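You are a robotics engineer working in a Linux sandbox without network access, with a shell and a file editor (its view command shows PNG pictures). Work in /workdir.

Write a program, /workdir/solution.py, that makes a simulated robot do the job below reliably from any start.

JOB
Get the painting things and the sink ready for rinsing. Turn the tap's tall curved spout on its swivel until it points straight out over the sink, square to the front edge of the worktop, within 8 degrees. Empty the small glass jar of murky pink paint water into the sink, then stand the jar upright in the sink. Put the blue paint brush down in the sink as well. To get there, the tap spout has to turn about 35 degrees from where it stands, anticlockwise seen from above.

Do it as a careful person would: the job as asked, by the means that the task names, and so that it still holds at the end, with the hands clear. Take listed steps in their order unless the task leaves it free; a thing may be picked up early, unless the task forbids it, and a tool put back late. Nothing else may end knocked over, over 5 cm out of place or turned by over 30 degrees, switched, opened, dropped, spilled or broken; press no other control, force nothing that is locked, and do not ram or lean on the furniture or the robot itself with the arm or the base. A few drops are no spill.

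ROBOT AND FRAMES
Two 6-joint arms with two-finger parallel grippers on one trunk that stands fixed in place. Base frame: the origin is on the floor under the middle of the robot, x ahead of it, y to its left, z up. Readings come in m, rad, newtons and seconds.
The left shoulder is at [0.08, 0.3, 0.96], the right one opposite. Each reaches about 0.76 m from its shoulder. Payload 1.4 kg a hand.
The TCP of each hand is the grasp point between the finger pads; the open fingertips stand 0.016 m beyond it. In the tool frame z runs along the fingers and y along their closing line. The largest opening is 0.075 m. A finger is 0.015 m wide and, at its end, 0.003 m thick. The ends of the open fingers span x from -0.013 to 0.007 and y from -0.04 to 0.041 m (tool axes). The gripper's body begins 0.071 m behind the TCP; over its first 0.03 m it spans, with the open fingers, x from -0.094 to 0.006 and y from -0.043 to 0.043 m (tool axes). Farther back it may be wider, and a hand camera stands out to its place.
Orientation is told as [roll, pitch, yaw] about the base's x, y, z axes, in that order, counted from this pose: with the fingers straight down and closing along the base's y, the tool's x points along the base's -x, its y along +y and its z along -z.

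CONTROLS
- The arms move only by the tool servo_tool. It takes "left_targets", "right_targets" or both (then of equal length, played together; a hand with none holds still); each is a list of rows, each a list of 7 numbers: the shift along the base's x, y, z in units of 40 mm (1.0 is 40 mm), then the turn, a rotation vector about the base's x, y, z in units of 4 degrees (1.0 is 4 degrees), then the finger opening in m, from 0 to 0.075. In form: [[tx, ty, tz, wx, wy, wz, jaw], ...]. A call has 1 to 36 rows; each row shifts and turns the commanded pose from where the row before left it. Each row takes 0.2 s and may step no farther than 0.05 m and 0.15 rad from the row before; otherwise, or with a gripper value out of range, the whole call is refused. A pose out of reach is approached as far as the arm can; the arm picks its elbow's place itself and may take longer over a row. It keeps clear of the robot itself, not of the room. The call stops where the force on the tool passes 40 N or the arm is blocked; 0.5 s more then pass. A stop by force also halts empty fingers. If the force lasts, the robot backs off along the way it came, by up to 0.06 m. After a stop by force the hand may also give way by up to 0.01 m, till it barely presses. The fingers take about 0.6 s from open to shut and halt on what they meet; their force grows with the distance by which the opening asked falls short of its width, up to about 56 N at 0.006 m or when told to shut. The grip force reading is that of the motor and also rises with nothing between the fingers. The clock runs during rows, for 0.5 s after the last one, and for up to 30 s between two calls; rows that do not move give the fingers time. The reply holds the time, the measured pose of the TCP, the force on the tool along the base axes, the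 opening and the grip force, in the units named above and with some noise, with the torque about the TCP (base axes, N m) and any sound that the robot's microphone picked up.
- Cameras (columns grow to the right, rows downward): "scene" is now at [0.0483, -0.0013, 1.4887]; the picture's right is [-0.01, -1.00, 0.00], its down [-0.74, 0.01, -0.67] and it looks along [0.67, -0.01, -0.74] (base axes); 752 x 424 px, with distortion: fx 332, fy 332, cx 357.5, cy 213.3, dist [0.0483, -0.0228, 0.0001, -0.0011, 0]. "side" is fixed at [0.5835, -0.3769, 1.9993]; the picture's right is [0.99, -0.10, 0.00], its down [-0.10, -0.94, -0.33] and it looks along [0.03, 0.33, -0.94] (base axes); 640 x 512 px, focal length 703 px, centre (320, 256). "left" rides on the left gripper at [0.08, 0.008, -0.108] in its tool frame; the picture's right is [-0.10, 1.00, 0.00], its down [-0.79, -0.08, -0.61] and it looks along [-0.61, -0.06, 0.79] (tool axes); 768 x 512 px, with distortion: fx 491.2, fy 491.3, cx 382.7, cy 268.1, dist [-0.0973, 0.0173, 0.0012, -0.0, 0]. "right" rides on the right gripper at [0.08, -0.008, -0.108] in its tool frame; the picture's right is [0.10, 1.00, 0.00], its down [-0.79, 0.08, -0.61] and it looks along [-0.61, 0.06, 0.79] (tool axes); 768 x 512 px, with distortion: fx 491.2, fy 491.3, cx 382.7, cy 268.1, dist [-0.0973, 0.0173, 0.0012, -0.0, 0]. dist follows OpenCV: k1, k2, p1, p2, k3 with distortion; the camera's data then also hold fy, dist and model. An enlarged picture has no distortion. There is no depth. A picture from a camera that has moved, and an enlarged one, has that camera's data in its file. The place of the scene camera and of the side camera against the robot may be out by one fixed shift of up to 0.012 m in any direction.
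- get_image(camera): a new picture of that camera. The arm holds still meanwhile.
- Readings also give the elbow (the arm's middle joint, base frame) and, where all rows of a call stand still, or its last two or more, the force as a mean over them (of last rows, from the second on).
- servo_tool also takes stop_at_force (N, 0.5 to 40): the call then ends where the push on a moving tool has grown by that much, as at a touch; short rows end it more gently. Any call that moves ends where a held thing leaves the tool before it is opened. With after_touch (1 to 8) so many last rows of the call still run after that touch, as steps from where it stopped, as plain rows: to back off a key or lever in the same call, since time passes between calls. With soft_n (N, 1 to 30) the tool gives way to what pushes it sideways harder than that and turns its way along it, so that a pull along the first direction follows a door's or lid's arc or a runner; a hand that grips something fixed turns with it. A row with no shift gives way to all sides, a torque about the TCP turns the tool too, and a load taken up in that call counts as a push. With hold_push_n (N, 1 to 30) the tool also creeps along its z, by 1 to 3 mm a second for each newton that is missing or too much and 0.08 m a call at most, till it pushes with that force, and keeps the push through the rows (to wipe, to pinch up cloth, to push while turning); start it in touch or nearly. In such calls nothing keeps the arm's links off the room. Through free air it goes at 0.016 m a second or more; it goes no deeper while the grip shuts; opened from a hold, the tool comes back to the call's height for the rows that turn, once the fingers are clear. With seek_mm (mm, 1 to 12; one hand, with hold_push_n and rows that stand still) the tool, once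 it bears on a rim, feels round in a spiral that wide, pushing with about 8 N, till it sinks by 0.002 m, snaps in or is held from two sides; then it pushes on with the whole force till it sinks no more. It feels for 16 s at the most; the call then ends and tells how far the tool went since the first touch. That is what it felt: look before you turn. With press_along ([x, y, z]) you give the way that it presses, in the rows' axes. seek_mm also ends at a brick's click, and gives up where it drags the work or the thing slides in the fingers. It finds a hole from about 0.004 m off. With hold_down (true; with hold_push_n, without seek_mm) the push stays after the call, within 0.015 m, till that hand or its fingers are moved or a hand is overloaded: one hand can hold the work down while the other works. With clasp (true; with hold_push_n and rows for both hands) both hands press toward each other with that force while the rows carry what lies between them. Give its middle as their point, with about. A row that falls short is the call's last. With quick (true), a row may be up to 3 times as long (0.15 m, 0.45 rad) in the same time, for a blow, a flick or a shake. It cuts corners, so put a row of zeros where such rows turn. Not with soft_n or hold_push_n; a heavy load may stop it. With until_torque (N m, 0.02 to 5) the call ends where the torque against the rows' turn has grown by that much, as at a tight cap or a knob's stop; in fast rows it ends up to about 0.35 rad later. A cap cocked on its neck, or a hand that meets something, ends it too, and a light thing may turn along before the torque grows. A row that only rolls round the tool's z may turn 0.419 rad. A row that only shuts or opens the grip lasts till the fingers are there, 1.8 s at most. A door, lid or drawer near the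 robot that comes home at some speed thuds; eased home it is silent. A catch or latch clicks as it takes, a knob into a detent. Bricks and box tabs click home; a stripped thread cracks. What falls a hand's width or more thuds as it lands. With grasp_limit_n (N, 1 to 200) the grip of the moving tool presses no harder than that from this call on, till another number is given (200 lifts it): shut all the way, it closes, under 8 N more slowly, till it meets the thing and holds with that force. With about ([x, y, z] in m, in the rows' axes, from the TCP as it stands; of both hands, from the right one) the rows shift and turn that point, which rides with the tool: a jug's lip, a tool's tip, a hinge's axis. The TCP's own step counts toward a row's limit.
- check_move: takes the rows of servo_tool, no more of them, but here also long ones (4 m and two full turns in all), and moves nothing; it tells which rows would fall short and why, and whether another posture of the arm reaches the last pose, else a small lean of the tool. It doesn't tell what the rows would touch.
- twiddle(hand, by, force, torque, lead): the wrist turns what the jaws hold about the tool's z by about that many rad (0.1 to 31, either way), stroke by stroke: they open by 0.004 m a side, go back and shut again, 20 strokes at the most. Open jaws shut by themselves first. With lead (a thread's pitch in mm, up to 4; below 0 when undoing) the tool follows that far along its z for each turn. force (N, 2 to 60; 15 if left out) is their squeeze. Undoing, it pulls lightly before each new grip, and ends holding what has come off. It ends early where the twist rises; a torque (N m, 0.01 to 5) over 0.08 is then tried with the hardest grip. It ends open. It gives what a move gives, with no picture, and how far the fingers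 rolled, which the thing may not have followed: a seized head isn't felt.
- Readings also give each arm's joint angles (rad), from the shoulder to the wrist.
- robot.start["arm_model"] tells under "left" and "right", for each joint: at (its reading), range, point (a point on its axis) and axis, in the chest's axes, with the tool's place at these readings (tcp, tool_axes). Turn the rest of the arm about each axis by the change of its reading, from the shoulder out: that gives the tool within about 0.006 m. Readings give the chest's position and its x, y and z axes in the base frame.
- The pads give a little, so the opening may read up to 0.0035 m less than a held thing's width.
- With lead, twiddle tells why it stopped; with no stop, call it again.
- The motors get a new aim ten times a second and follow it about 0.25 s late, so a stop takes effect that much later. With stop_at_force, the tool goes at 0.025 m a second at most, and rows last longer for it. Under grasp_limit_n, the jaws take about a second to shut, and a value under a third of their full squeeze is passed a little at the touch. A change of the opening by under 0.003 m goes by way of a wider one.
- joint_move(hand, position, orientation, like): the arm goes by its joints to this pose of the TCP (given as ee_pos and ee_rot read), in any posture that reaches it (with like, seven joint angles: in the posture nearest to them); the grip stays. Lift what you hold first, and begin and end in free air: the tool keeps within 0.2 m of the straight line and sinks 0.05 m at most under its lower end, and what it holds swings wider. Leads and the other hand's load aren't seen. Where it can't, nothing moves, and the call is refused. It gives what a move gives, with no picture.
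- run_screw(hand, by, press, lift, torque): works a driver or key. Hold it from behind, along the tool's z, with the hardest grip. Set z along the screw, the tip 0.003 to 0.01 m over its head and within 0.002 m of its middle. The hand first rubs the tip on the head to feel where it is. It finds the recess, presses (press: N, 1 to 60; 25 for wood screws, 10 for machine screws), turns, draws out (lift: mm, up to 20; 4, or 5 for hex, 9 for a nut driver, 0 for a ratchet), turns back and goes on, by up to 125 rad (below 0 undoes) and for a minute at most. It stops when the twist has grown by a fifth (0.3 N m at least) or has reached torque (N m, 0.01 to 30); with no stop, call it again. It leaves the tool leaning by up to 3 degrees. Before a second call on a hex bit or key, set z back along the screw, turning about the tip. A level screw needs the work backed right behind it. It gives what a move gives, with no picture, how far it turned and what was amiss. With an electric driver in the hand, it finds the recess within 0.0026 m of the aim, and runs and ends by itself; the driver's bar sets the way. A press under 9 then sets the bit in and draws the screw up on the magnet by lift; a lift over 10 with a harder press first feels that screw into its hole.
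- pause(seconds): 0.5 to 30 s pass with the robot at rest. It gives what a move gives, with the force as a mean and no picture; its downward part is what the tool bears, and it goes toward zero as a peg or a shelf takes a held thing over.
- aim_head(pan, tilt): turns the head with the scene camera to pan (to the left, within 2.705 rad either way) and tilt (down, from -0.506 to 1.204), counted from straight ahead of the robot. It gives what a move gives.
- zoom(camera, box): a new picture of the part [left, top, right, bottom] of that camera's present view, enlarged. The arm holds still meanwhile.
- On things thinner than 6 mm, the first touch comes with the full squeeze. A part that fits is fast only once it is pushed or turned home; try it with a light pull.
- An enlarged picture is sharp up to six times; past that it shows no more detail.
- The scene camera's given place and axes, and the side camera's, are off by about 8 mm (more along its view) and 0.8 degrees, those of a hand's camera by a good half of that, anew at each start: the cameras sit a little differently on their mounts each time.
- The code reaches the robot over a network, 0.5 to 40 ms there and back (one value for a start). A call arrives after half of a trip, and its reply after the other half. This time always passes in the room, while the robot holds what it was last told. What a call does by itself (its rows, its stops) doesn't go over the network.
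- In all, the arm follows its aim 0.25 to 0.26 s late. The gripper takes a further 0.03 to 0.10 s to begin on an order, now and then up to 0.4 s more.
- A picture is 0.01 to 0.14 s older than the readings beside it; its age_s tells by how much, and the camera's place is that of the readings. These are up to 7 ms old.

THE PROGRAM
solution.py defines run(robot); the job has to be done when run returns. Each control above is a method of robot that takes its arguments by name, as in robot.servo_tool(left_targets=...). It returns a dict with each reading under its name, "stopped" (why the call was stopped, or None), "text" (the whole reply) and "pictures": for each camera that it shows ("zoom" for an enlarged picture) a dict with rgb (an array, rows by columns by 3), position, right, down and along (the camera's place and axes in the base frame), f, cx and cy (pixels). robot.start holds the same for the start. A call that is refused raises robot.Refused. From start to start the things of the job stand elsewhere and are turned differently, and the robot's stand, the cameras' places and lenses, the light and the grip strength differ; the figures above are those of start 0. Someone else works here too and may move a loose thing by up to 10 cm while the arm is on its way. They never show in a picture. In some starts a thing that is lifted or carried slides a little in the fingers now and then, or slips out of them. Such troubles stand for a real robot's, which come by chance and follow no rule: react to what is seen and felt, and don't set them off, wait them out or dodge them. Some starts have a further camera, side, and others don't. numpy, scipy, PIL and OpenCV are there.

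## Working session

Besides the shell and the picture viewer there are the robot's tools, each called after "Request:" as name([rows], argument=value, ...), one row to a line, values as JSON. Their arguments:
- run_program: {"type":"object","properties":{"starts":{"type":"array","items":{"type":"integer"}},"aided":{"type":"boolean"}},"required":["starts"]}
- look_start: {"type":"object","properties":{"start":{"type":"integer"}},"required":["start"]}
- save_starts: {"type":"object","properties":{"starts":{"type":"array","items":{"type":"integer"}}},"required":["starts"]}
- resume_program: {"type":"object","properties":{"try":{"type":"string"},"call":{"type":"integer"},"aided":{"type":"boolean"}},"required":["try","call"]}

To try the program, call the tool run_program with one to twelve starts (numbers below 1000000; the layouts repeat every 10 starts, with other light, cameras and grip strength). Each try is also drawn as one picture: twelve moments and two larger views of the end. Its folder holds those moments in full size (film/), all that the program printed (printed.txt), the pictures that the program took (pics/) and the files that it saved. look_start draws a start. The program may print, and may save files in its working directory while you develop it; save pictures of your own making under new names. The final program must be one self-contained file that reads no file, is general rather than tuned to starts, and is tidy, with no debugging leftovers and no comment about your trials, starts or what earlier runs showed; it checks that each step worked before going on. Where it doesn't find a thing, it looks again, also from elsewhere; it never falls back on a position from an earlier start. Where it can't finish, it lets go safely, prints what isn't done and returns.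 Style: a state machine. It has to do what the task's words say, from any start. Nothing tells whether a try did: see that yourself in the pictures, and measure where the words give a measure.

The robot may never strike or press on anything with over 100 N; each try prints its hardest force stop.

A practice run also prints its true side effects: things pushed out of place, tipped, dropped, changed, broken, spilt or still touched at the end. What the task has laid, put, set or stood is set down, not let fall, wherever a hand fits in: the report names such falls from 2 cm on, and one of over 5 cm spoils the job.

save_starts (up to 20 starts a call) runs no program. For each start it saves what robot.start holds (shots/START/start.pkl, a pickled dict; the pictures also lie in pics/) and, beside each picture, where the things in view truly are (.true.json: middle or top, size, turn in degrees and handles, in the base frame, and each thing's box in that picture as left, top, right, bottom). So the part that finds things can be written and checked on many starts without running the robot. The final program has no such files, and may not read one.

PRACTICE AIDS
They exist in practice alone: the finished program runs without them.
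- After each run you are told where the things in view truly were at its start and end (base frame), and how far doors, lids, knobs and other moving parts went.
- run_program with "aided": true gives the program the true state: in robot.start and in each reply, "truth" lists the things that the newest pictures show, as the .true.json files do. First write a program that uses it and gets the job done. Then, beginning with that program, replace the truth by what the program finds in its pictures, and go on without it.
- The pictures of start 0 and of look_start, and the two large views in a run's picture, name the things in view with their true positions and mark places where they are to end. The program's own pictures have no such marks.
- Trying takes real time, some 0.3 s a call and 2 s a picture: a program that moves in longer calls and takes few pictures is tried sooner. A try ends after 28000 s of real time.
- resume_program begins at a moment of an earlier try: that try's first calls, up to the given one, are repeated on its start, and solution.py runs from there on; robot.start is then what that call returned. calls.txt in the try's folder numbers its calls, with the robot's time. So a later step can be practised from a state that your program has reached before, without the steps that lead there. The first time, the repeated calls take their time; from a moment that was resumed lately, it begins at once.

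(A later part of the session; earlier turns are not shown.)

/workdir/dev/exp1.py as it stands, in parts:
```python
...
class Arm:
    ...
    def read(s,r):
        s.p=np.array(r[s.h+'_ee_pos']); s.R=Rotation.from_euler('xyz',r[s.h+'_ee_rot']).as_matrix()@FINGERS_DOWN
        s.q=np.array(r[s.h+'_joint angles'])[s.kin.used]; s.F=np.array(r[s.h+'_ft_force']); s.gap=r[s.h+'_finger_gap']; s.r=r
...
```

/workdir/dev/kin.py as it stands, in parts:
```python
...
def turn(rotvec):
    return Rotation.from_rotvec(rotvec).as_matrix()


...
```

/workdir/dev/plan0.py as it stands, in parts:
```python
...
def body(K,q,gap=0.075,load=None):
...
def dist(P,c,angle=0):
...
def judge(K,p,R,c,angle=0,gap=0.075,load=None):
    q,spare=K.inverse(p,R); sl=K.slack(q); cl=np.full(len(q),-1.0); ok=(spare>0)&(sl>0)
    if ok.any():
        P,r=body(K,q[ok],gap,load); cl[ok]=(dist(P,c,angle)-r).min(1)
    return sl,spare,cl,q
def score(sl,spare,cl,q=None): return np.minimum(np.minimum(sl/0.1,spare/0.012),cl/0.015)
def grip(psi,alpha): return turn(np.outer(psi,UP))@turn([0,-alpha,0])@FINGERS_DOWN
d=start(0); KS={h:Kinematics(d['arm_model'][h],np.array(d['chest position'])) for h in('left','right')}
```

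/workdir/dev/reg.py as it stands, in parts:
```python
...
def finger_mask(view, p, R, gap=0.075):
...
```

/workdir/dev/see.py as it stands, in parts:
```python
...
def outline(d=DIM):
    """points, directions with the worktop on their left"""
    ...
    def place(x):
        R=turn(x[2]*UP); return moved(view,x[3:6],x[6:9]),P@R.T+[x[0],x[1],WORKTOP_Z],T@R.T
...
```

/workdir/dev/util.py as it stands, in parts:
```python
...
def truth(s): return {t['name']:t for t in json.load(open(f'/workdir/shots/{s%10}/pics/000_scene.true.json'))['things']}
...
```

```bash
cd /workdir/dev; cat > t15.py <<'E'
from plan0 import *
import itertools
np.set_printoptions(precision=2,suppress=True,linewidth=200)
psi=np.radians(np.arange(-180,180,15))
def tip(al): return 0.016*np.cos(al)+0.007*abs(np.sin(al))
for c,h in (((0.677,0),'right'),((0.677,-0.1),'right'),((0.677,-0.1),'left'),((0.677,-0.3),'right'),((0.627,-0.25),'right')):
  K=KS[h]; print('==',c,h)
  for al in(0,15,25,35,45):
    a=np.radians(al)
    G=np.array(list(itertools.product(np.arange(-0.12,0.09,0.02),np.arange(-0.18,0.181,0.03),psi,np.radians([-40,-25,-12,0,12,25,40]))))
    G=G[(np.abs(G[:,0])+0.09*np.abs(np.cos(G[:,2]))<0.15)&(np.abs(G[:,1])+0.09*np.abs(np.sin(G[:,2]))<0.195)]
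    ax=np.stack([np.cos(G[:,2]),np.sin(G[:,2]),0*G[:,0]],1); R=turn(ax*G[:,3:])@grip(G[:,2],a)
    J=judge(K,np.c_[G[:,0]+c[0],G[:,1]+c[1],0*G[:,0]+0.743+tip(a)],R,c,gap=0.02); q=J[3]
    ok=(J[0]>0.04)&(J[1]>0.003); P,r=body(K,q[ok],0.02); d=dist(P,c)-r; d[P[...,2]<0.80]=1; cl=d.min(1); k=cl.argmax() if ok.any() else None
    if k is not None: print(al,'clear',cl[k].round(3),'ball',d[k].argmin(),G[ok][k,:2],np.degrees(G[ok][k,2:]),'slack',J[0][ok][k].round(2),'spare',J[1][ok][k].round(3),'n>1cm',(cl>0.01).sum(),'n>2cm',(cl>0.02).sum())
for s in range(10):
    T=truth(s); b=T['blue wash brush']; c=T['sink bowl inside']['top']; o=[]
    for h in KS:
        o.append(h+str(np.array([max(score(*judge(KS[h],np.tile([*b['centre'][:2],0.96],(2,1)),grip(np.radians([b['yaw'],b['yaw']+180]),np.radians(al)),c)).max(),-1) for al in(0,15,25,35,45)]).round(1)))
    print(s,c[:2],*o)
E
time python3 t15.py
```

```text
== (0.677, 0) right
0 clear 0.04 ball 6 [-0.02 -0.09] [-90.  25.] slack 0.21 spare 0.014 n>1cm 44 n>2cm 21
15 clear 0.041 ball 6 [-0.02 -0.09] [-75.  25.] slack 0.41 spare 0.005 n>1cm 50 n>2cm 16
25 clear 0.037 ball 7 [-0.02 -0.09] [-60.  25.] slack 0.64 spare 0.014 n>1cm 56 n>2cm 28
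35 clear 0.034 ball 6 [-0.02 -0.06] [ 45. -12.] slack 0.46 spare 0.004 n>1cm 108 n>2cm 35
45 clear 0.037 ball 6 [-0.06 -0.06] [75.  0.] slack 0.66 spare 0.013 n>1cm 251 n>2cm 89
== (0.677, -0.1) right
0 clear 0.052 ball 26 [-0.06 -0.06] [-75.  12.] slack 0.53 spare 0.008 n>1cm 209 n>2cm 105
15 clear 0.047 ball 8 [-0.06 -0.03] [ 75. -12.] slack 0.5 spare 0.006 n>1cm 251 n>2cm 129
25 clear 0.052 ball 25 [-0.04 -0.03] [ 75. -12.] slack 0.56 spare 0.008 n>1cm 315 n>2cm 168
35 clear 0.049 ball 10 [-0.04 -0.03] [60.  0.] slack 0.53 spare 0.007 n>1cm 452 n>2cm 250
45 clear 0.044 ball 6 [-0.06 -0.03] [75.  0.] slack 0.8 spare 0.022 n>1cm 680 n>2cm 338
== (0.677, -0.1) left
0 clear 0.024 ball 8 [-0.06  0.09] [ 75. -25.] slack 0.31 spare 0.007 n>1cm 1 n>2cm 1
15 clear 0.007 ball 6 [0.   0.09] [ 60. -40.] slack 0.46 spare 0.004 n>1cm 0 n>2cm 0
25 clear 0.01 ball 10 [-0.04  0.12] [ 45. -25.] slack 0.61 spare 0.01 n>1cm 0 n>2cm 0
35 clear 0.012 ball 8 [-0.08  0.06] [-75.  12.] slack 0.54 spare 0.007 n>1cm 2 n>2cm 0
45 clear 0.019 ball 26 [-0.12  0.06] [-75. -12.] slack 0.55 spare 0.007 n>1cm 27 n>2cm 0
== (0.677, -0.3) right
0 clear 0.052 ball 18 [-0.06  0.03] [ 75. -12.] slack 0.51 spare 0.008 n>1cm 555 n>2cm 354
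15 clear 0.049 ball 17 [-0.04  0.03] [-90.  12.] slack 0.43 spare 0.007 n>1cm 629 n>2cm 483
25 clear 0.052 ball 17 [-0.04 -0.03] [-90.  12.] slack 0.49 spare 0.008 n>1cm 796 n>2cm 480
35 clear 0.049 ball 10 [-0.06 -0.06] [-75.   0.] slack 0.49 spare 0.007 n>1cm 1009 n>2cm 665
45 clear 0.049 ball 6 [-0.06  0.06] [75.  0.] slack 0.63 spare 0.016 n>1cm 1277 n>2cm 766
== (0.627, -0.25) right
0 clear 0.059 ball 18 [-0.06  0.06] [-75.   0.] slack 0.35 spare 0.012 n>1cm 1362 n>2cm 1149
15 clear 0.061 ball 26 [-0.06 -0.06] [-90.   0.] slack 0.45 spare 0.027 n>1cm 1718 n>2cm 1427
25 clear 0.052 ball 17 [-0.02 -0.03] [-105.   12.] slack 0.07 spare 0.012 n>1cm 2086 n>2cm 1683
35 clear 0.049 ball 10 [-0.04  0.  ] [-75.   0.] slack 0.42 spare 0.015 n>1cm 2335 n>2cm 1929
45 clear 0.051 ball 20 [-0.08 -0.09] [-60. -25.] slack 0.55 spare 0.033 n>1cm 2343 n>2cm 1847
0 [0.677, -0.2] left[1.1 2.1 2.2 2.3 2.3] right[-1.  -1.  -1.  -1.   0.5]
1 [0.627, -0.3] left[-1.  -1.   1.8  2.3  2.3] right[-1.   0.5  2.2  2.3  2.3]
2 [0.677, -0.1] left[-1.  -1.  -1.   1.6  2.3] right[2.  2.1 2.2 2.2 2.3]
3 [0.677, -0.3] left[-1 -1 -1 -1 -1] right[-1.  -1.  -1.  -1.   0.6]
4 [0.677, 0.0] left[-1.   1.7  2.2  2.3  2.3] right[-1 -1 -1 -1 -1]
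5 [0.677, -0.1] left[1.  2.1 2.2 2.3 2.3] right[-1 -1 -1 -1 -1]
6 [0.627, -0.25] left[0.7 2.1 2.2 2.3 2.3] right[0.1 0.6 2.2 2.2 2.3]
7 [0.677, 0.0] left[-1.   2.1  2.2  2.3  2.3] right[-1.  -1.   1.7  2.2  2.3]
8 [0.677, -0.1] left[-1.   1.2  2.2  2.3  2.3] right[-1.  -1.   2.2  2.2  2.3]
9 [0.627, -0.25] left[-1.  -1.   0.   2.3  2.3] right[1.8 2.1 2.2 2.2 2.3]
real	0m2.945s
user	0m2.394s
sys	0m0.562s
```

```bash
mkdir -p /workdir/src; cd /workdir/src; cat > a_geometry.py <<'E'
"""Get the painting things and the sink ready for rinsing.

The job is a state machine (class Job): turn the spout, empty the jar, stand it in the sink and lay
the brush beside it. The sink is found first, and the head camera and both arms are then calibrated
against its edges. All places are in the sink's frame: the origin is on the floor under the middle
of the bowl, x runs toward the wall, y to the left and z up. Units are m and rad.
"""

import copy
import itertools
from dataclasses import dataclass

import cv2
import numpy as np
from scipy import ndimage
from scipy.optimize import least_squares
from scipy.spatial.transform import Rotation

# The worktop and the sink.
WORKTOP_Z, DECK_Z, FLOOR_Z = 0.91, 0.913, 0.74
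WORKTOP_FRONT, WORKTOP_BACK = -0.3165, 0.308
DECK_FRONT, DECK_BACK, DECK_SIDE = -0.2255, 0.2865, 0.271
BOWL_TOP, BOWL_FLOOR = np.array([0.187, 0.232]), np.array([0.165, 0.21])
DRAIN, DRAIN_RADIUS, DRAIN_SEAL_RADIUS = np.array([0.03, 0.0, FLOOR_Z]), 0.046, 0.031

# The tap.
TAP = np.array([0.235, 0.0, 0.0])
BEND_RADIUS, BEND_Z, NOZZLE_Z, TUBE_RADIUS = 0.095, 1.166, 1.115, 0.012

# The jar and the brush.
JAR_HEIGHT, JAR_RADIUS, RIM_RADIUS = 0.095, 0.041, 0.0325
BRUSH_LENGTH, HANDLE_LENGTH, HANDLE_RADIUS = 0.18, 0.127, 0.004

# The gripper.
OPEN, FINGERTIP, FINGER_EDGE = 0.075, 0.016, 0.006
FINGERS_DOWN = np.diag([-1.0, 1.0, -1.0])

UP = np.array([0.0, 0.0, 1.0])


# ---------------------------------------------------------------------------------------------
# Geometry
# ---------------------------------------------------------------------------------------------

def length(v):
    return np.linalg.norm(v, axis=-1)


def unit(v):
    return np.asarray(v, float) / (length(v)[..., None] + 1e-12)


def turn(vector):
    return Rotation.from_rotvec(vector).as_matrix()


def turn_vector(matrix):
    return Rotation.from_matrix(matrix).as_rotvec()


def apply(matrices, vectors):
    return np.einsum("...ij,...j->...i", matrices, vectors)


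def heading(angle):
    return np.stack([np.cos(angle), np.sin(angle), np.zeros_like(angle)], -1)


def bearing(v):
    return np.arctan2(v[..., 1], v[..., 0])


def combinations(*choices):
    """One array for each list of choices, together holding every combination."""
    return [axis.ravel() for axis in np.meshgrid(*choices, indexing="ij")]


def tool_axes(yaw, lean, bank=0.0):
    """Fingers down, then leant forward, then banked sideways, then turned to face along yaw."""
    angles = np.stack(np.broadcast_arrays(-np.asarray(lean, float), bank, yaw), -1)
    return Rotation.from_euler("yxz", angles).as_matrix() @ FINGERS_DOWN


def inside_bowl(points, half, corner=0.045):
    """How far points lie within a rounded rectangle about the bowl's middle; negative outside."""
    over = np.abs(points[..., :2]) - half + corner
    return corner - length(np.maximum(over, 0)) - np.minimum(over.max(-1), 0)


def spout_line(angle):
    """The middle line of the spout from its foot to its outlet; angle 0 is straight out."""
    bend = np.linspace(0, np.pi, 19)
    out = BEND_RADIUS * np.r_[0, 1 - np.cos(bend), 2]
    height = np.r_[1.0, BEND_Z + BEND_RADIUS * np.sin(bend), NOZZLE_Z + TUBE_RADIUS]
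    return TAP - np.outer(out, heading(angle)) + np.outer(height, UP)


def evolve(score, guesses, rounds, rng):
    """Improve a crowd of guesses by differential evolution, and return it with the best first."""
    guesses = guesses.copy()
    values = score(guesses)
    for _ in range(rounds):
        leaders = guesses[rng.choice(np.argsort(-values)[:len(values) // 5], len(values))]
        trials = guesses + 0.5 * (leaders - guesses + rng.permutation(guesses) - rng.permutation(guesses))
        trial_values = score(trials)
        better = trial_values > values
        guesses[better], values[better] = trials[better], trial_values[better]
    return guesses[np.argsort(-values)]


E
cat > b_cameras.py <<'E'
# ---------------------------------------------------------------------------------------------
# Cameras and their calibration
# ---------------------------------------------------------------------------------------------

class View:
    """A picture and the camera that took it."""

    def __init__(self, picture):
        self.rgb = np.asarray(picture["rgb"])
        self.position = np.array(picture["position"], float)
        self.axes = turn(turn_vector(np.array([picture[k] for k in ("right", "down", "along")]).T))
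        self.focal = np.array([picture["f"], picture.get("fy", picture["f"])], float)
        self.centre = np.array([picture["cx"], picture["cy"]], float)
        self.dist = np.array(picture.get("dist", np.zeros(5)), float)

    def placed(self, position, axes):
        other = copy.copy(self)
        other.position, other.axes = position, axes
        return other

    def nudged(self, error):
        return self.placed(self.position + error[:3], turn(error[3:]) @ self.axes)

    def project(self, points):
        local = (np.asarray(points, float) - self.position) @ self.axes
        depth = np.maximum(local[..., 2], 1e-3)
        x, y = local[..., 0] / depth, local[..., 1] / depth
        k1, k2, p1, p2, k3 = self.dist
        r2 = np.minimum(x * x + y * y, 2.5)
        gain = 1 + r2 * (k1 + r2 * (k2 + r2 * k3))
        u = x * gain + 2 * p1 * x * y + p2 * (r2 + 2 * x * x)
        v = y * gain + 2 * p2 * x * y + p1 * (r2 + 2 * y * y)
        return np.clip(np.stack([u, v], -1) * self.focal + self.centre, -2e4, 2e4)

    def on_level(self, pixels, height):
        """Where the rays of these pixels meet a level plane."""
        flat = (np.reshape(pixels, (-1, 1, 2)) - self.centre) / self.focal
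        flat = cv2.undistortPoints(flat, np.eye(3), self.dist).reshape(-1, 2)
        rays = np.column_stack([flat, np.ones(len(flat))]) @ self.axes.T
        return self.position + rays * (height - self.position[2]) / np.minimum(rays[:, 2:], -1e-3)

    def scale(self, point):
        """Pixels for each metre at a point."""
        return self.focal[0] / max((point - self.position) @ self.axes[:, 2], 0.02)

    def logs(self, blur=0.7):
        return cv2.GaussianBlur(np.log(self.rgb.astype(np.float32) + 10), (0, 0), blur)

    def whiteness(self, blur=0.7):
        return self.logs(blur) @ np.float32([0.15, 0.25, 0.6])


def sample(image, pixels):
    """The image's values at the pixels; not a number outside it."""
    return ndimage.map_coordinates(image, [pixels[..., 1], pixels[..., 0]], order=1, cval=np.nan)


class Outline:
    """Straight edges of a known thing, each running so that its brighter side is on the left."""

    def __init__(self, edges):
        self.points = np.vstack([np.linspace(a, b, n + 2)[1:-1] for a, b, n in edges])
        self.along = np.vstack([np.tile(unit(np.subtract(b, a)), (n, 1)) for a, b, n in edges])
        self.edge = np.repeat(np.arange(len(edges)), [n for _, _, n in edges])

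    def in_view(self, view):
        pixels = view.project(self.points)
        return pixels, unit(view.project(self.points + 1e-3 * self.along) - pixels)[:, ::-1] * [1, -1]

    def trace(self, view, image, reach):
        """Seek each edge point across its edge: the pixels, their normals, and which were found."""
        pixels, normals = self.in_view(view)
        offsets = np.arange(-reach - 1, reach + 1.01, 0.25)
        profile = sample(image, pixels[:, None] + offsets[:, None] * normals[:, None])
        rise, offsets = np.nan_to_num(profile[:, 8:] - profile[:, :-8]), offsets[4:-4]
        best = (np.sqrt(np.maximum(rise, 0)) * (1 - 0.4 * (offsets / reach) ** 2)).argmax(1)
        found = (rise[np.arange(len(best)), best] > 0.05) & np.isfinite(profile).all(1)
        return pixels + offsets[best, None] * normals, normals, found


def sink_outline():
    def rectangle(front, back, side, z, corner, n):
        return [((front + corner, side, z), (back - corner, side, z), n),
                ((back, side - corner, z), (back, corner - side, z), n // 2),
                ((back - corner, -side, z), (front + corner, -side, z), n),
                ((front, corner - side, z), (front, side - corner, z), n)]

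    seal = DRAIN + DRAIN_SEAL_RADIUS * heading(np.linspace(2 * np.pi, 0, 21))
    return Outline([((WORKTOP_FRONT, 0.7, WORKTOP_Z), (WORKTOP_FRONT, -0.7, WORKTOP_Z), 80),
                    ((WORKTOP_BACK, -0.8, WORKTOP_Z), (WORKTOP_BACK, 0.8, WORKTOP_Z), 60),
                    *rectangle(DECK_FRONT, DECK_BACK, DECK_SIDE, WORKTOP_Z, 0.015, 36),
                    *rectangle(-BOWL_TOP[0], *BOWL_TOP, WORKTOP_Z + 0.001, 0.045, 16),
                    *[(a, b, 1) for a, b in zip(seal, seal[1:])]])


def finger_corners(side, gap):
    """The corners of a finger's silhouette in its hand's camera, in tool axes."""
    corners = np.array([(0.006, 0.0228, -0.0473), (0.006, 0.0076, -0.0107), (0.006, 0.0029, 0.016),
                        (0.006, 0.0, 0.016), (-0.0071, 0.0, 0.016), (-0.0504, 0.002, -0.035)])
    return (corners + [0, gap / 2, 0]) * [1, side, 1]


def finger_outline(gap):
    edges = []
    for side in (1, -1):
        corners = finger_corners(side, gap)
        edges += [(*(b, a)[::side], n) for a, b, n in zip(corners, corners[1:], (14, 12, 2, 5, 14))]
    return Outline(edges)


SINK_OUTLINE = sink_outline()


def match_outline(view, image, outline, doubt):
    """Search widely for the shift and turn of the camera that lay the outline on the image."""
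    rng = np.random.default_rng(0)
    root = np.linalg.cholesky(doubt + 1e-10 * np.eye(6))
    pixels, normals = outline.in_view(view)
    near = (np.abs(pixels - view.centre) < view.centre + 120).all(1)
    points, normals = outline.points[near] - view.position, normals[near]
    known = np.isfinite(image)

    def scorer(width):
        soft = (cv2.GaussianBlur(np.nan_to_num(image), (0, 0), width / 2)
                / (cv2.GaussianBlur(known.astype(np.float32), (0, 0), width / 2) + 1e-6))
        soft[~known] = np.nan

        def score(guesses):
            errors = guesses @ root.T
            at = view.project((points - errors[:, None, :3]) @ turn(errors[:, 3:]) + view.position)
            contrast = np.nan_to_num(sample(soft, at + width * normals) - sample(soft, at - width * normals))
            return np.tanh(contrast / 0.2).sum(1) - 0.4 * (guesses ** 2).sum(1)
        return score

    guesses = rng.standard_normal((2000, 6))
    for width, rounds, keep in ((14, 0, 250), (12, 6, 200), (7, 10, 120), (4, 12, 80), (2.5, 8, 1)):
        guesses = evolve(scorer(width), guesses, rounds, rng)[:keep]
    return root @ guesses[0]


def calibrate(place, image, outline, error, doubt):
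    """Fit the errors of a camera's place to an outline in its image.

    place(error) gives the view, and doubt is the covariance of the errors so far. Returns the new
    errors, their covariance, and the share of the outline in view that lies on edges of the image.
    """
    view = place(error)
    others = [place(error + 1e-5 * step) for step in np.eye(len(error))]
    effect = np.array([np.r_[other.position - view.position, turn_vector(other.axes @ view.axes.T)]
                       for other in others]).T / 1e-5
    view_doubt = effect @ doubt @ effect.T
    fitted = error + doubt @ effect.T @ np.linalg.solve(view_doubt, match_outline(view, image, outline, view_doubt))
    weights = np.linalg.inv(np.linalg.cholesky(doubt))

    def misses(guess, seen, normals, found):
        return ((place(guess).project(outline.points) - seen) * normals).sum(1)[found]

    def cost(guess, reach, traced):
        miss = misses(guess, *traced)
        return np.r_[0.5 * miss / np.sqrt(1 + (2.5 * miss / reach) ** 2), weights @ (guess - error)]

    for reach in (8, 5, 3, 2):
        traced = outline.trace(place(fitted), image, reach)
        fit = least_squares(cost, fitted, x_scale=0.01, max_nfev=8, args=(reach, traced))
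        fitted = fit.x
    in_view = np.isfinite(sample(image, place(fitted).project(outline.points))).sum()
    share = (np.abs(misses(fitted, *traced)) < 1.3).sum() / max(in_view, 80)
    return fitted, np.linalg.inv(fit.jac.T @ fit.jac), share


E
cd ../dev; cat > lib.py <<'E'
import glob
exec(compile(''.join(open(f).read() for f in sorted(glob.glob('/workdir/src/[a-z]_*.py'))),'/workdir/build.py','exec'))
from util import loadpic,start,truth,save,poly,dots,grid,pickle,json
import time
np.set_printoptions(precision=1,suppress=True,linewidth=200)
def sinkc(s): return np.array([*truth(s)['sink bowl inside']['top'][:2],0])
E
cat > t16.py <<'E'
from lib import *
from reg import finger_mask
E=pickle.load(open('E.pkl','rb')); obs=[]; t0=time.time()
for s in (0,4,7,12,13,15):
    log=pickle.load(open(f'../runs/005_start{s}/log.pkl','rb')); ref=[o[4] for h in('left','right') for o in E[s,h][3]]; row=[]
    for (h,q,p,R,pic),r in zip(log,ref):
        v=View(pic); im=v.whiteness(); im[finger_mask(v,p,R)]=np.nan; v.position-=sinkc(s)
        e,C,sh=calibrate(v.nudged,im,SINK_OUTLINE,np.zeros(6),np.diag([0.015]*3+[0.045]*3)**2)
        bad=length(e[:3]-r[:3])>0.012; row.append(f'{sh*100:.0f}'+(f'!{length(e[:3]-r[:3])*1e3:.0f}' if bad else ''))
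        if not bad: w=v.nudged(e); obs.append((w,SINK_OUTLINE.trace(w,im,3))); w.rgb=None
    print(s,*row,round(time.time()-t0))
pickle.dump([(w.__dict__,t) for w,t in obs],open('F.pkl','wb'))
E
OMP_NUM_THREADS=1 OPENBLAS_NUM_THREADS=1 python3 t16.py
```

```text
0 86 91 85 91 96 90 89 81 87 81 89 88 85 92 88 86 81 88 92 87 97 99 74 75 82 88 73 94 8
4 90 86 88 96 93 83 97 88 93 85 74!14 85 89 84 87!16 76 82 83 92 86 98 92 93 68 91 73!12 84 92!13 16
7 90 88 92 96 94 90 95 84 89 82 84 82 85 94 88 80 79 78 72 90 89 90 75 91 85 82 91 81 23
12 93 55!32 94 98 87 84 84!16 88 90 94 86 87 84 93 93 79 93 89 82 96 80 91 93 85 94 89 92 73!13 30
13 89 95 90 91!15 86 69!33 92 82 92 90 86!14 86 84 81 96 90 96 85 92 98 97 87 93 90 91 88 92 90 38
15 89 60!15 95 92 88 91 84!15 88 83 90 82 90 86 87 94 79 83 81 79 90 73 94 83 79 98 84 95 69!15 45
```

```bash
cd /workdir; ls -la . src dev runs; cat src/a_geometry.py
```

```text
.:
total 56
drwxr-xr-x  9 agent agent  4096 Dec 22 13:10 .
drwxr-xr-x 22 root  root   4096 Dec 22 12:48 ..
drwxr-xr-x  2 agent agent  4096 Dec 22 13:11 dev
-rw-r--r--  1 agent agent   468 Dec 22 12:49 dump.py
-rw-r--r--  1 agent agent   458 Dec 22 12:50 mont.py
drwxr-xr-x  2 agent agent  4096 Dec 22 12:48 pics
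drwxr-xr-x 15 agent agent  4096 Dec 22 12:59 runs
drwxr-xr-x 22 agent agent  4096 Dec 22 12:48 shots
-rw-r--r--  1 agent agent 11599 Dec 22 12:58 solution.py
drwxr-xr-x  2 agent agent  4096 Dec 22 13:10 src
drwxr-xr-x  3 agent agent  4096 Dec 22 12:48 start0
drwxr-xr-x  2 agent agent  4096 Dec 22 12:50 v

dev:
total 4000
drwxr-xr-x 2 agent agent    4096 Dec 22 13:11 .
drwxr-xr-x 9 agent agent    4096 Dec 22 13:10 ..
-rw-r--r-- 1 agent agent  815324 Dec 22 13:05 D.pkl
-rw-r--r-- 1 agent agent  948157 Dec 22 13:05 E.pkl
-rw-r--r-- 1 agent agent 1819985 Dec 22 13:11 F.pkl
-rw-r--r-- 1 agent agent    2374 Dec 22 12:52 exp1.py
-rw-r--r-- 1 agent agent    5524 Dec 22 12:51 kin.py
-rw-r--r-- 1 agent agent     350 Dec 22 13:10 lib.py
-rw-r--r-- 1 agent agent  378414 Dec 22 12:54 obs.pkl
-rw-r--r-- 1 agent agent    2318 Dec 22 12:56 plan0.py
-rw-r--r-- 1 agent agent    4547 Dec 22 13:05 reg.py
-rw-r--r-- 1 agent agent    1367 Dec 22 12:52 run1.py
-rw-r--r-- 1 agent agent     716 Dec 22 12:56 run2.py
-rw-r--r-- 1 agent agent    1517 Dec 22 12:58 run3.py
-rw-r--r-- 1 agent agent    3127 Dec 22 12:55 see.py
-rw-r--r-- 1 agent agent     677 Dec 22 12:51 t1.py
-rw-r--r-- 1 agent agent    2497 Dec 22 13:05 t10.py
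-rw-r--r-- 1 agent agent    2655 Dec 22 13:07 t11.py
-rw-r--r-- 1 agent agent    1281 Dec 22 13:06 t12.py
-rw-r--r-- 1 agent agent    2032 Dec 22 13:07 t13.py
-rw-r--r-- 1 agent agent    1502 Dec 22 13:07 t14.py
-rw-r--r-- 1 agent agent    1528 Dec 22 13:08 t15.py
-rw-r--r-- 1 agent agent     798 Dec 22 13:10 t16.py
-rw-r--r-- 1 agent agent     616 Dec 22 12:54 t2.py
-rw-r--r-- 1 agent agent     865 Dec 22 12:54 t3.py
-rw-r--r-- 1 agent agent    1612 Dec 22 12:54 t4.py
-rw-r--r-- 1 agent agent    1492 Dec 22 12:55 t5.py
-rw-r--r-- 1 agent agent    1101 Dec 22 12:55 t6.py
-rw-r--r-- 1 agent agent    1584 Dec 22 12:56 t7.py
-rw-r--r-- 1 agent agent     511 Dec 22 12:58 t8.py
-rw-r--r-- 1 agent agent     881 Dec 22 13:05 t9.py
-rw-r--r-- 1 agent agent    1233 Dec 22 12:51 util.py

runs:
total 60
drwxr-xr-x 15 agent agent 4096 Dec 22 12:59 .
drwxr-xr-x  9 agent agent 4096 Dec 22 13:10 ..
drwxr-xr-x  4 agent agent 4096 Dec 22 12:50 002_start0
drwxr-xr-x  4 agent agent 4096 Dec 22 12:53 003_start0
drwxr-xr-x  4 agent agent 4096 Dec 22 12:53 003_start1
drwxr-xr-x  4 agent agent 4096 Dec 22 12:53 003_start4
drwxr-xr-x  4 agent agent 4096 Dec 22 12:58 004_start0
drwxr-xr-x  4 agent agent 4096 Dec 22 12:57 004_start4
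drwxr-xr-x  4 agent agent 4096 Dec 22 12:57 004_start7
drwxr-xr-x  4 agent agent 4096 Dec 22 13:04 005_start0
drwxr-xr-x  4 agent agent 4096 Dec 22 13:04 005_start12
drwxr-xr-x  4 agent agent 4096 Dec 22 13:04 005_start13
drwxr-xr-x  4 agent agent 4096 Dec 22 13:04 005_start15
drwxr-xr-x  4 agent agent 4096 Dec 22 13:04 005_start4
drwxr-xr-x  4 agent agent 4096 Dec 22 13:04 005_start7

src:
total 20
drwxr-xr-x 2 agent agent 4096 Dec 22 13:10 .
drwxr-xr-x 9 agent agent 4096 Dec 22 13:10 ..
-rw-r--r-- 1 agent agent 3881 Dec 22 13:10 a_geometry.py
-rw-r--r-- 1 agent agent 8179 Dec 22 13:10 b_cameras.py
"""Get the painting things and the sink ready for rinsing.

The job is a state machine (class Job): turn the spout, empty the jar, stand it in the sink and lay
the brush beside it. The sink is found first, and the head camera and both arms are then calibrated
against its edges. All places are in the sink's frame: the origin is on the floor under the middle
of the bowl, x runs toward the wall, y to the left and z up. Units are m and rad.
"""

import copy
import itertools
from dataclasses import dataclass

import cv2
import numpy as np
from scipy import ndimage
from scipy.optimize import least_squares
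from scipy.spatial.transform import Rotation

# The worktop and the sink.
WORKTOP_Z, DECK_Z, FLOOR_Z = 0.91, 0.913, 0.74
WORKTOP_FRONT, WORKTOP_BACK = -0.3165, 0.308
DECK_FRONT, DECK_BACK, DECK_SIDE = -0.2255, 0.2865, 0.271
BOWL_TOP, BOWL_FLOOR = np.array([0.187, 0.232]), np.array([0.165, 0.21])
DRAIN, DRAIN_RADIUS, DRAIN_SEAL_RADIUS = np.array([0.03, 0.0, FLOOR_Z]), 0.046, 0.031

# The tap.
TAP = np.array([0.235, 0.0, 0.0])
BEND_RADIUS, BEND_Z, NOZZLE_Z, TUBE_RADIUS = 0.095, 1.166, 1.115, 0.012

# The jar and the brush.
JAR_HEIGHT, JAR_RADIUS, RIM_RADIUS = 0.095, 0.041, 0.0325
BRUSH_LENGTH, HANDLE_LENGTH, HANDLE_RADIUS = 0.18, 0.127, 0.004

# The gripper.
OPEN, FINGERTIP, FINGER_EDGE = 0.075, 0.016, 0.006
FINGERS_DOWN = np.diag([-1.0, 1.0, -1.0])

UP = np.array([0.0, 0.0, 1.0])


# ---------------------------------------------------------------------------------------------
# Geometry
# ---------------------------------------------------------------------------------------------

def length(v):
    return np.linalg.norm(v, axis=-1)


def unit(v):
    return np.asarray(v, float) / (length(v)[..., None] + 1e-12)


def turn(vector):
    return Rotation.from_rotvec(vector).as_matrix()


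def turn_vector(matrix):
    return Rotation.from_matrix(matrix).as_rotvec()


def apply(matrices, vectors):
    return np.einsum("...ij,...j->...i", matrices, vectors)


def heading(angle):
    return np.stack([np.cos(angle), np.sin(angle), np.zeros_like(angle)], -1)


def bearing(v):
    return np.arctan2(v[..., 1], v[..., 0])


def combinations(*choices):
    """One array for each list of choices, together holding every combination."""
    return [axis.ravel() for axis in np.meshgrid(*choices, indexing="ij")]


def tool_axes(yaw, lean, bank=0.0):
    """Fingers down, then leant forward, then banked sideways, then turned to face along yaw."""
    angles = np.stack(np.broadcast_arrays(-np.asarray(lean, float), bank, yaw), -1)
    return Rotation.from_euler("yxz", angles).as_matrix() @ FINGERS_DOWN


def inside_bowl(points, half, corner=0.045):
    """How far points lie within a rounded rectangle about the bowl's middle; negative outside."""
    over = np.abs(points[..., :2]) - half + corner
    return corner - length(np.maximum(over, 0)) - np.minimum(over.max(-1), 0)


def spout_line(angle):
    """The middle line of the spout from its foot to its outlet; angle 0 is straight out."""
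    bend = np.linspace(0, np.pi, 19)
    out = BEND_RADIUS * np.r_[0, 1 - np.cos(bend), 2]
    height = np.r_[1.0, BEND_Z + BEND_RADIUS * np.sin(bend), NOZZLE_Z + TUBE_RADIUS]
    return TAP - np.outer(out, heading(angle)) + np.outer(height, UP)


def evolve(score, guesses, rounds, rng):
    """Improve a crowd of guesses by differential evolution, and return it with the best first."""
    guesses = guesses.copy()
    values = score(guesses)
    for _ in range(rounds):
        leaders = guesses[rng.choice(np.argsort(-values)[:len(values) // 5], len(values))]
        trials = guesses + 0.5 * (leaders - guesses + rng.permutation(guesses) - rng.permutation(guesses))
        trial_values = score(trials)
        better = trial_values > values
        guesses[better], values[better] = trials[better], trial_values[better]
    return guesses[np.argsort(-values)]
```

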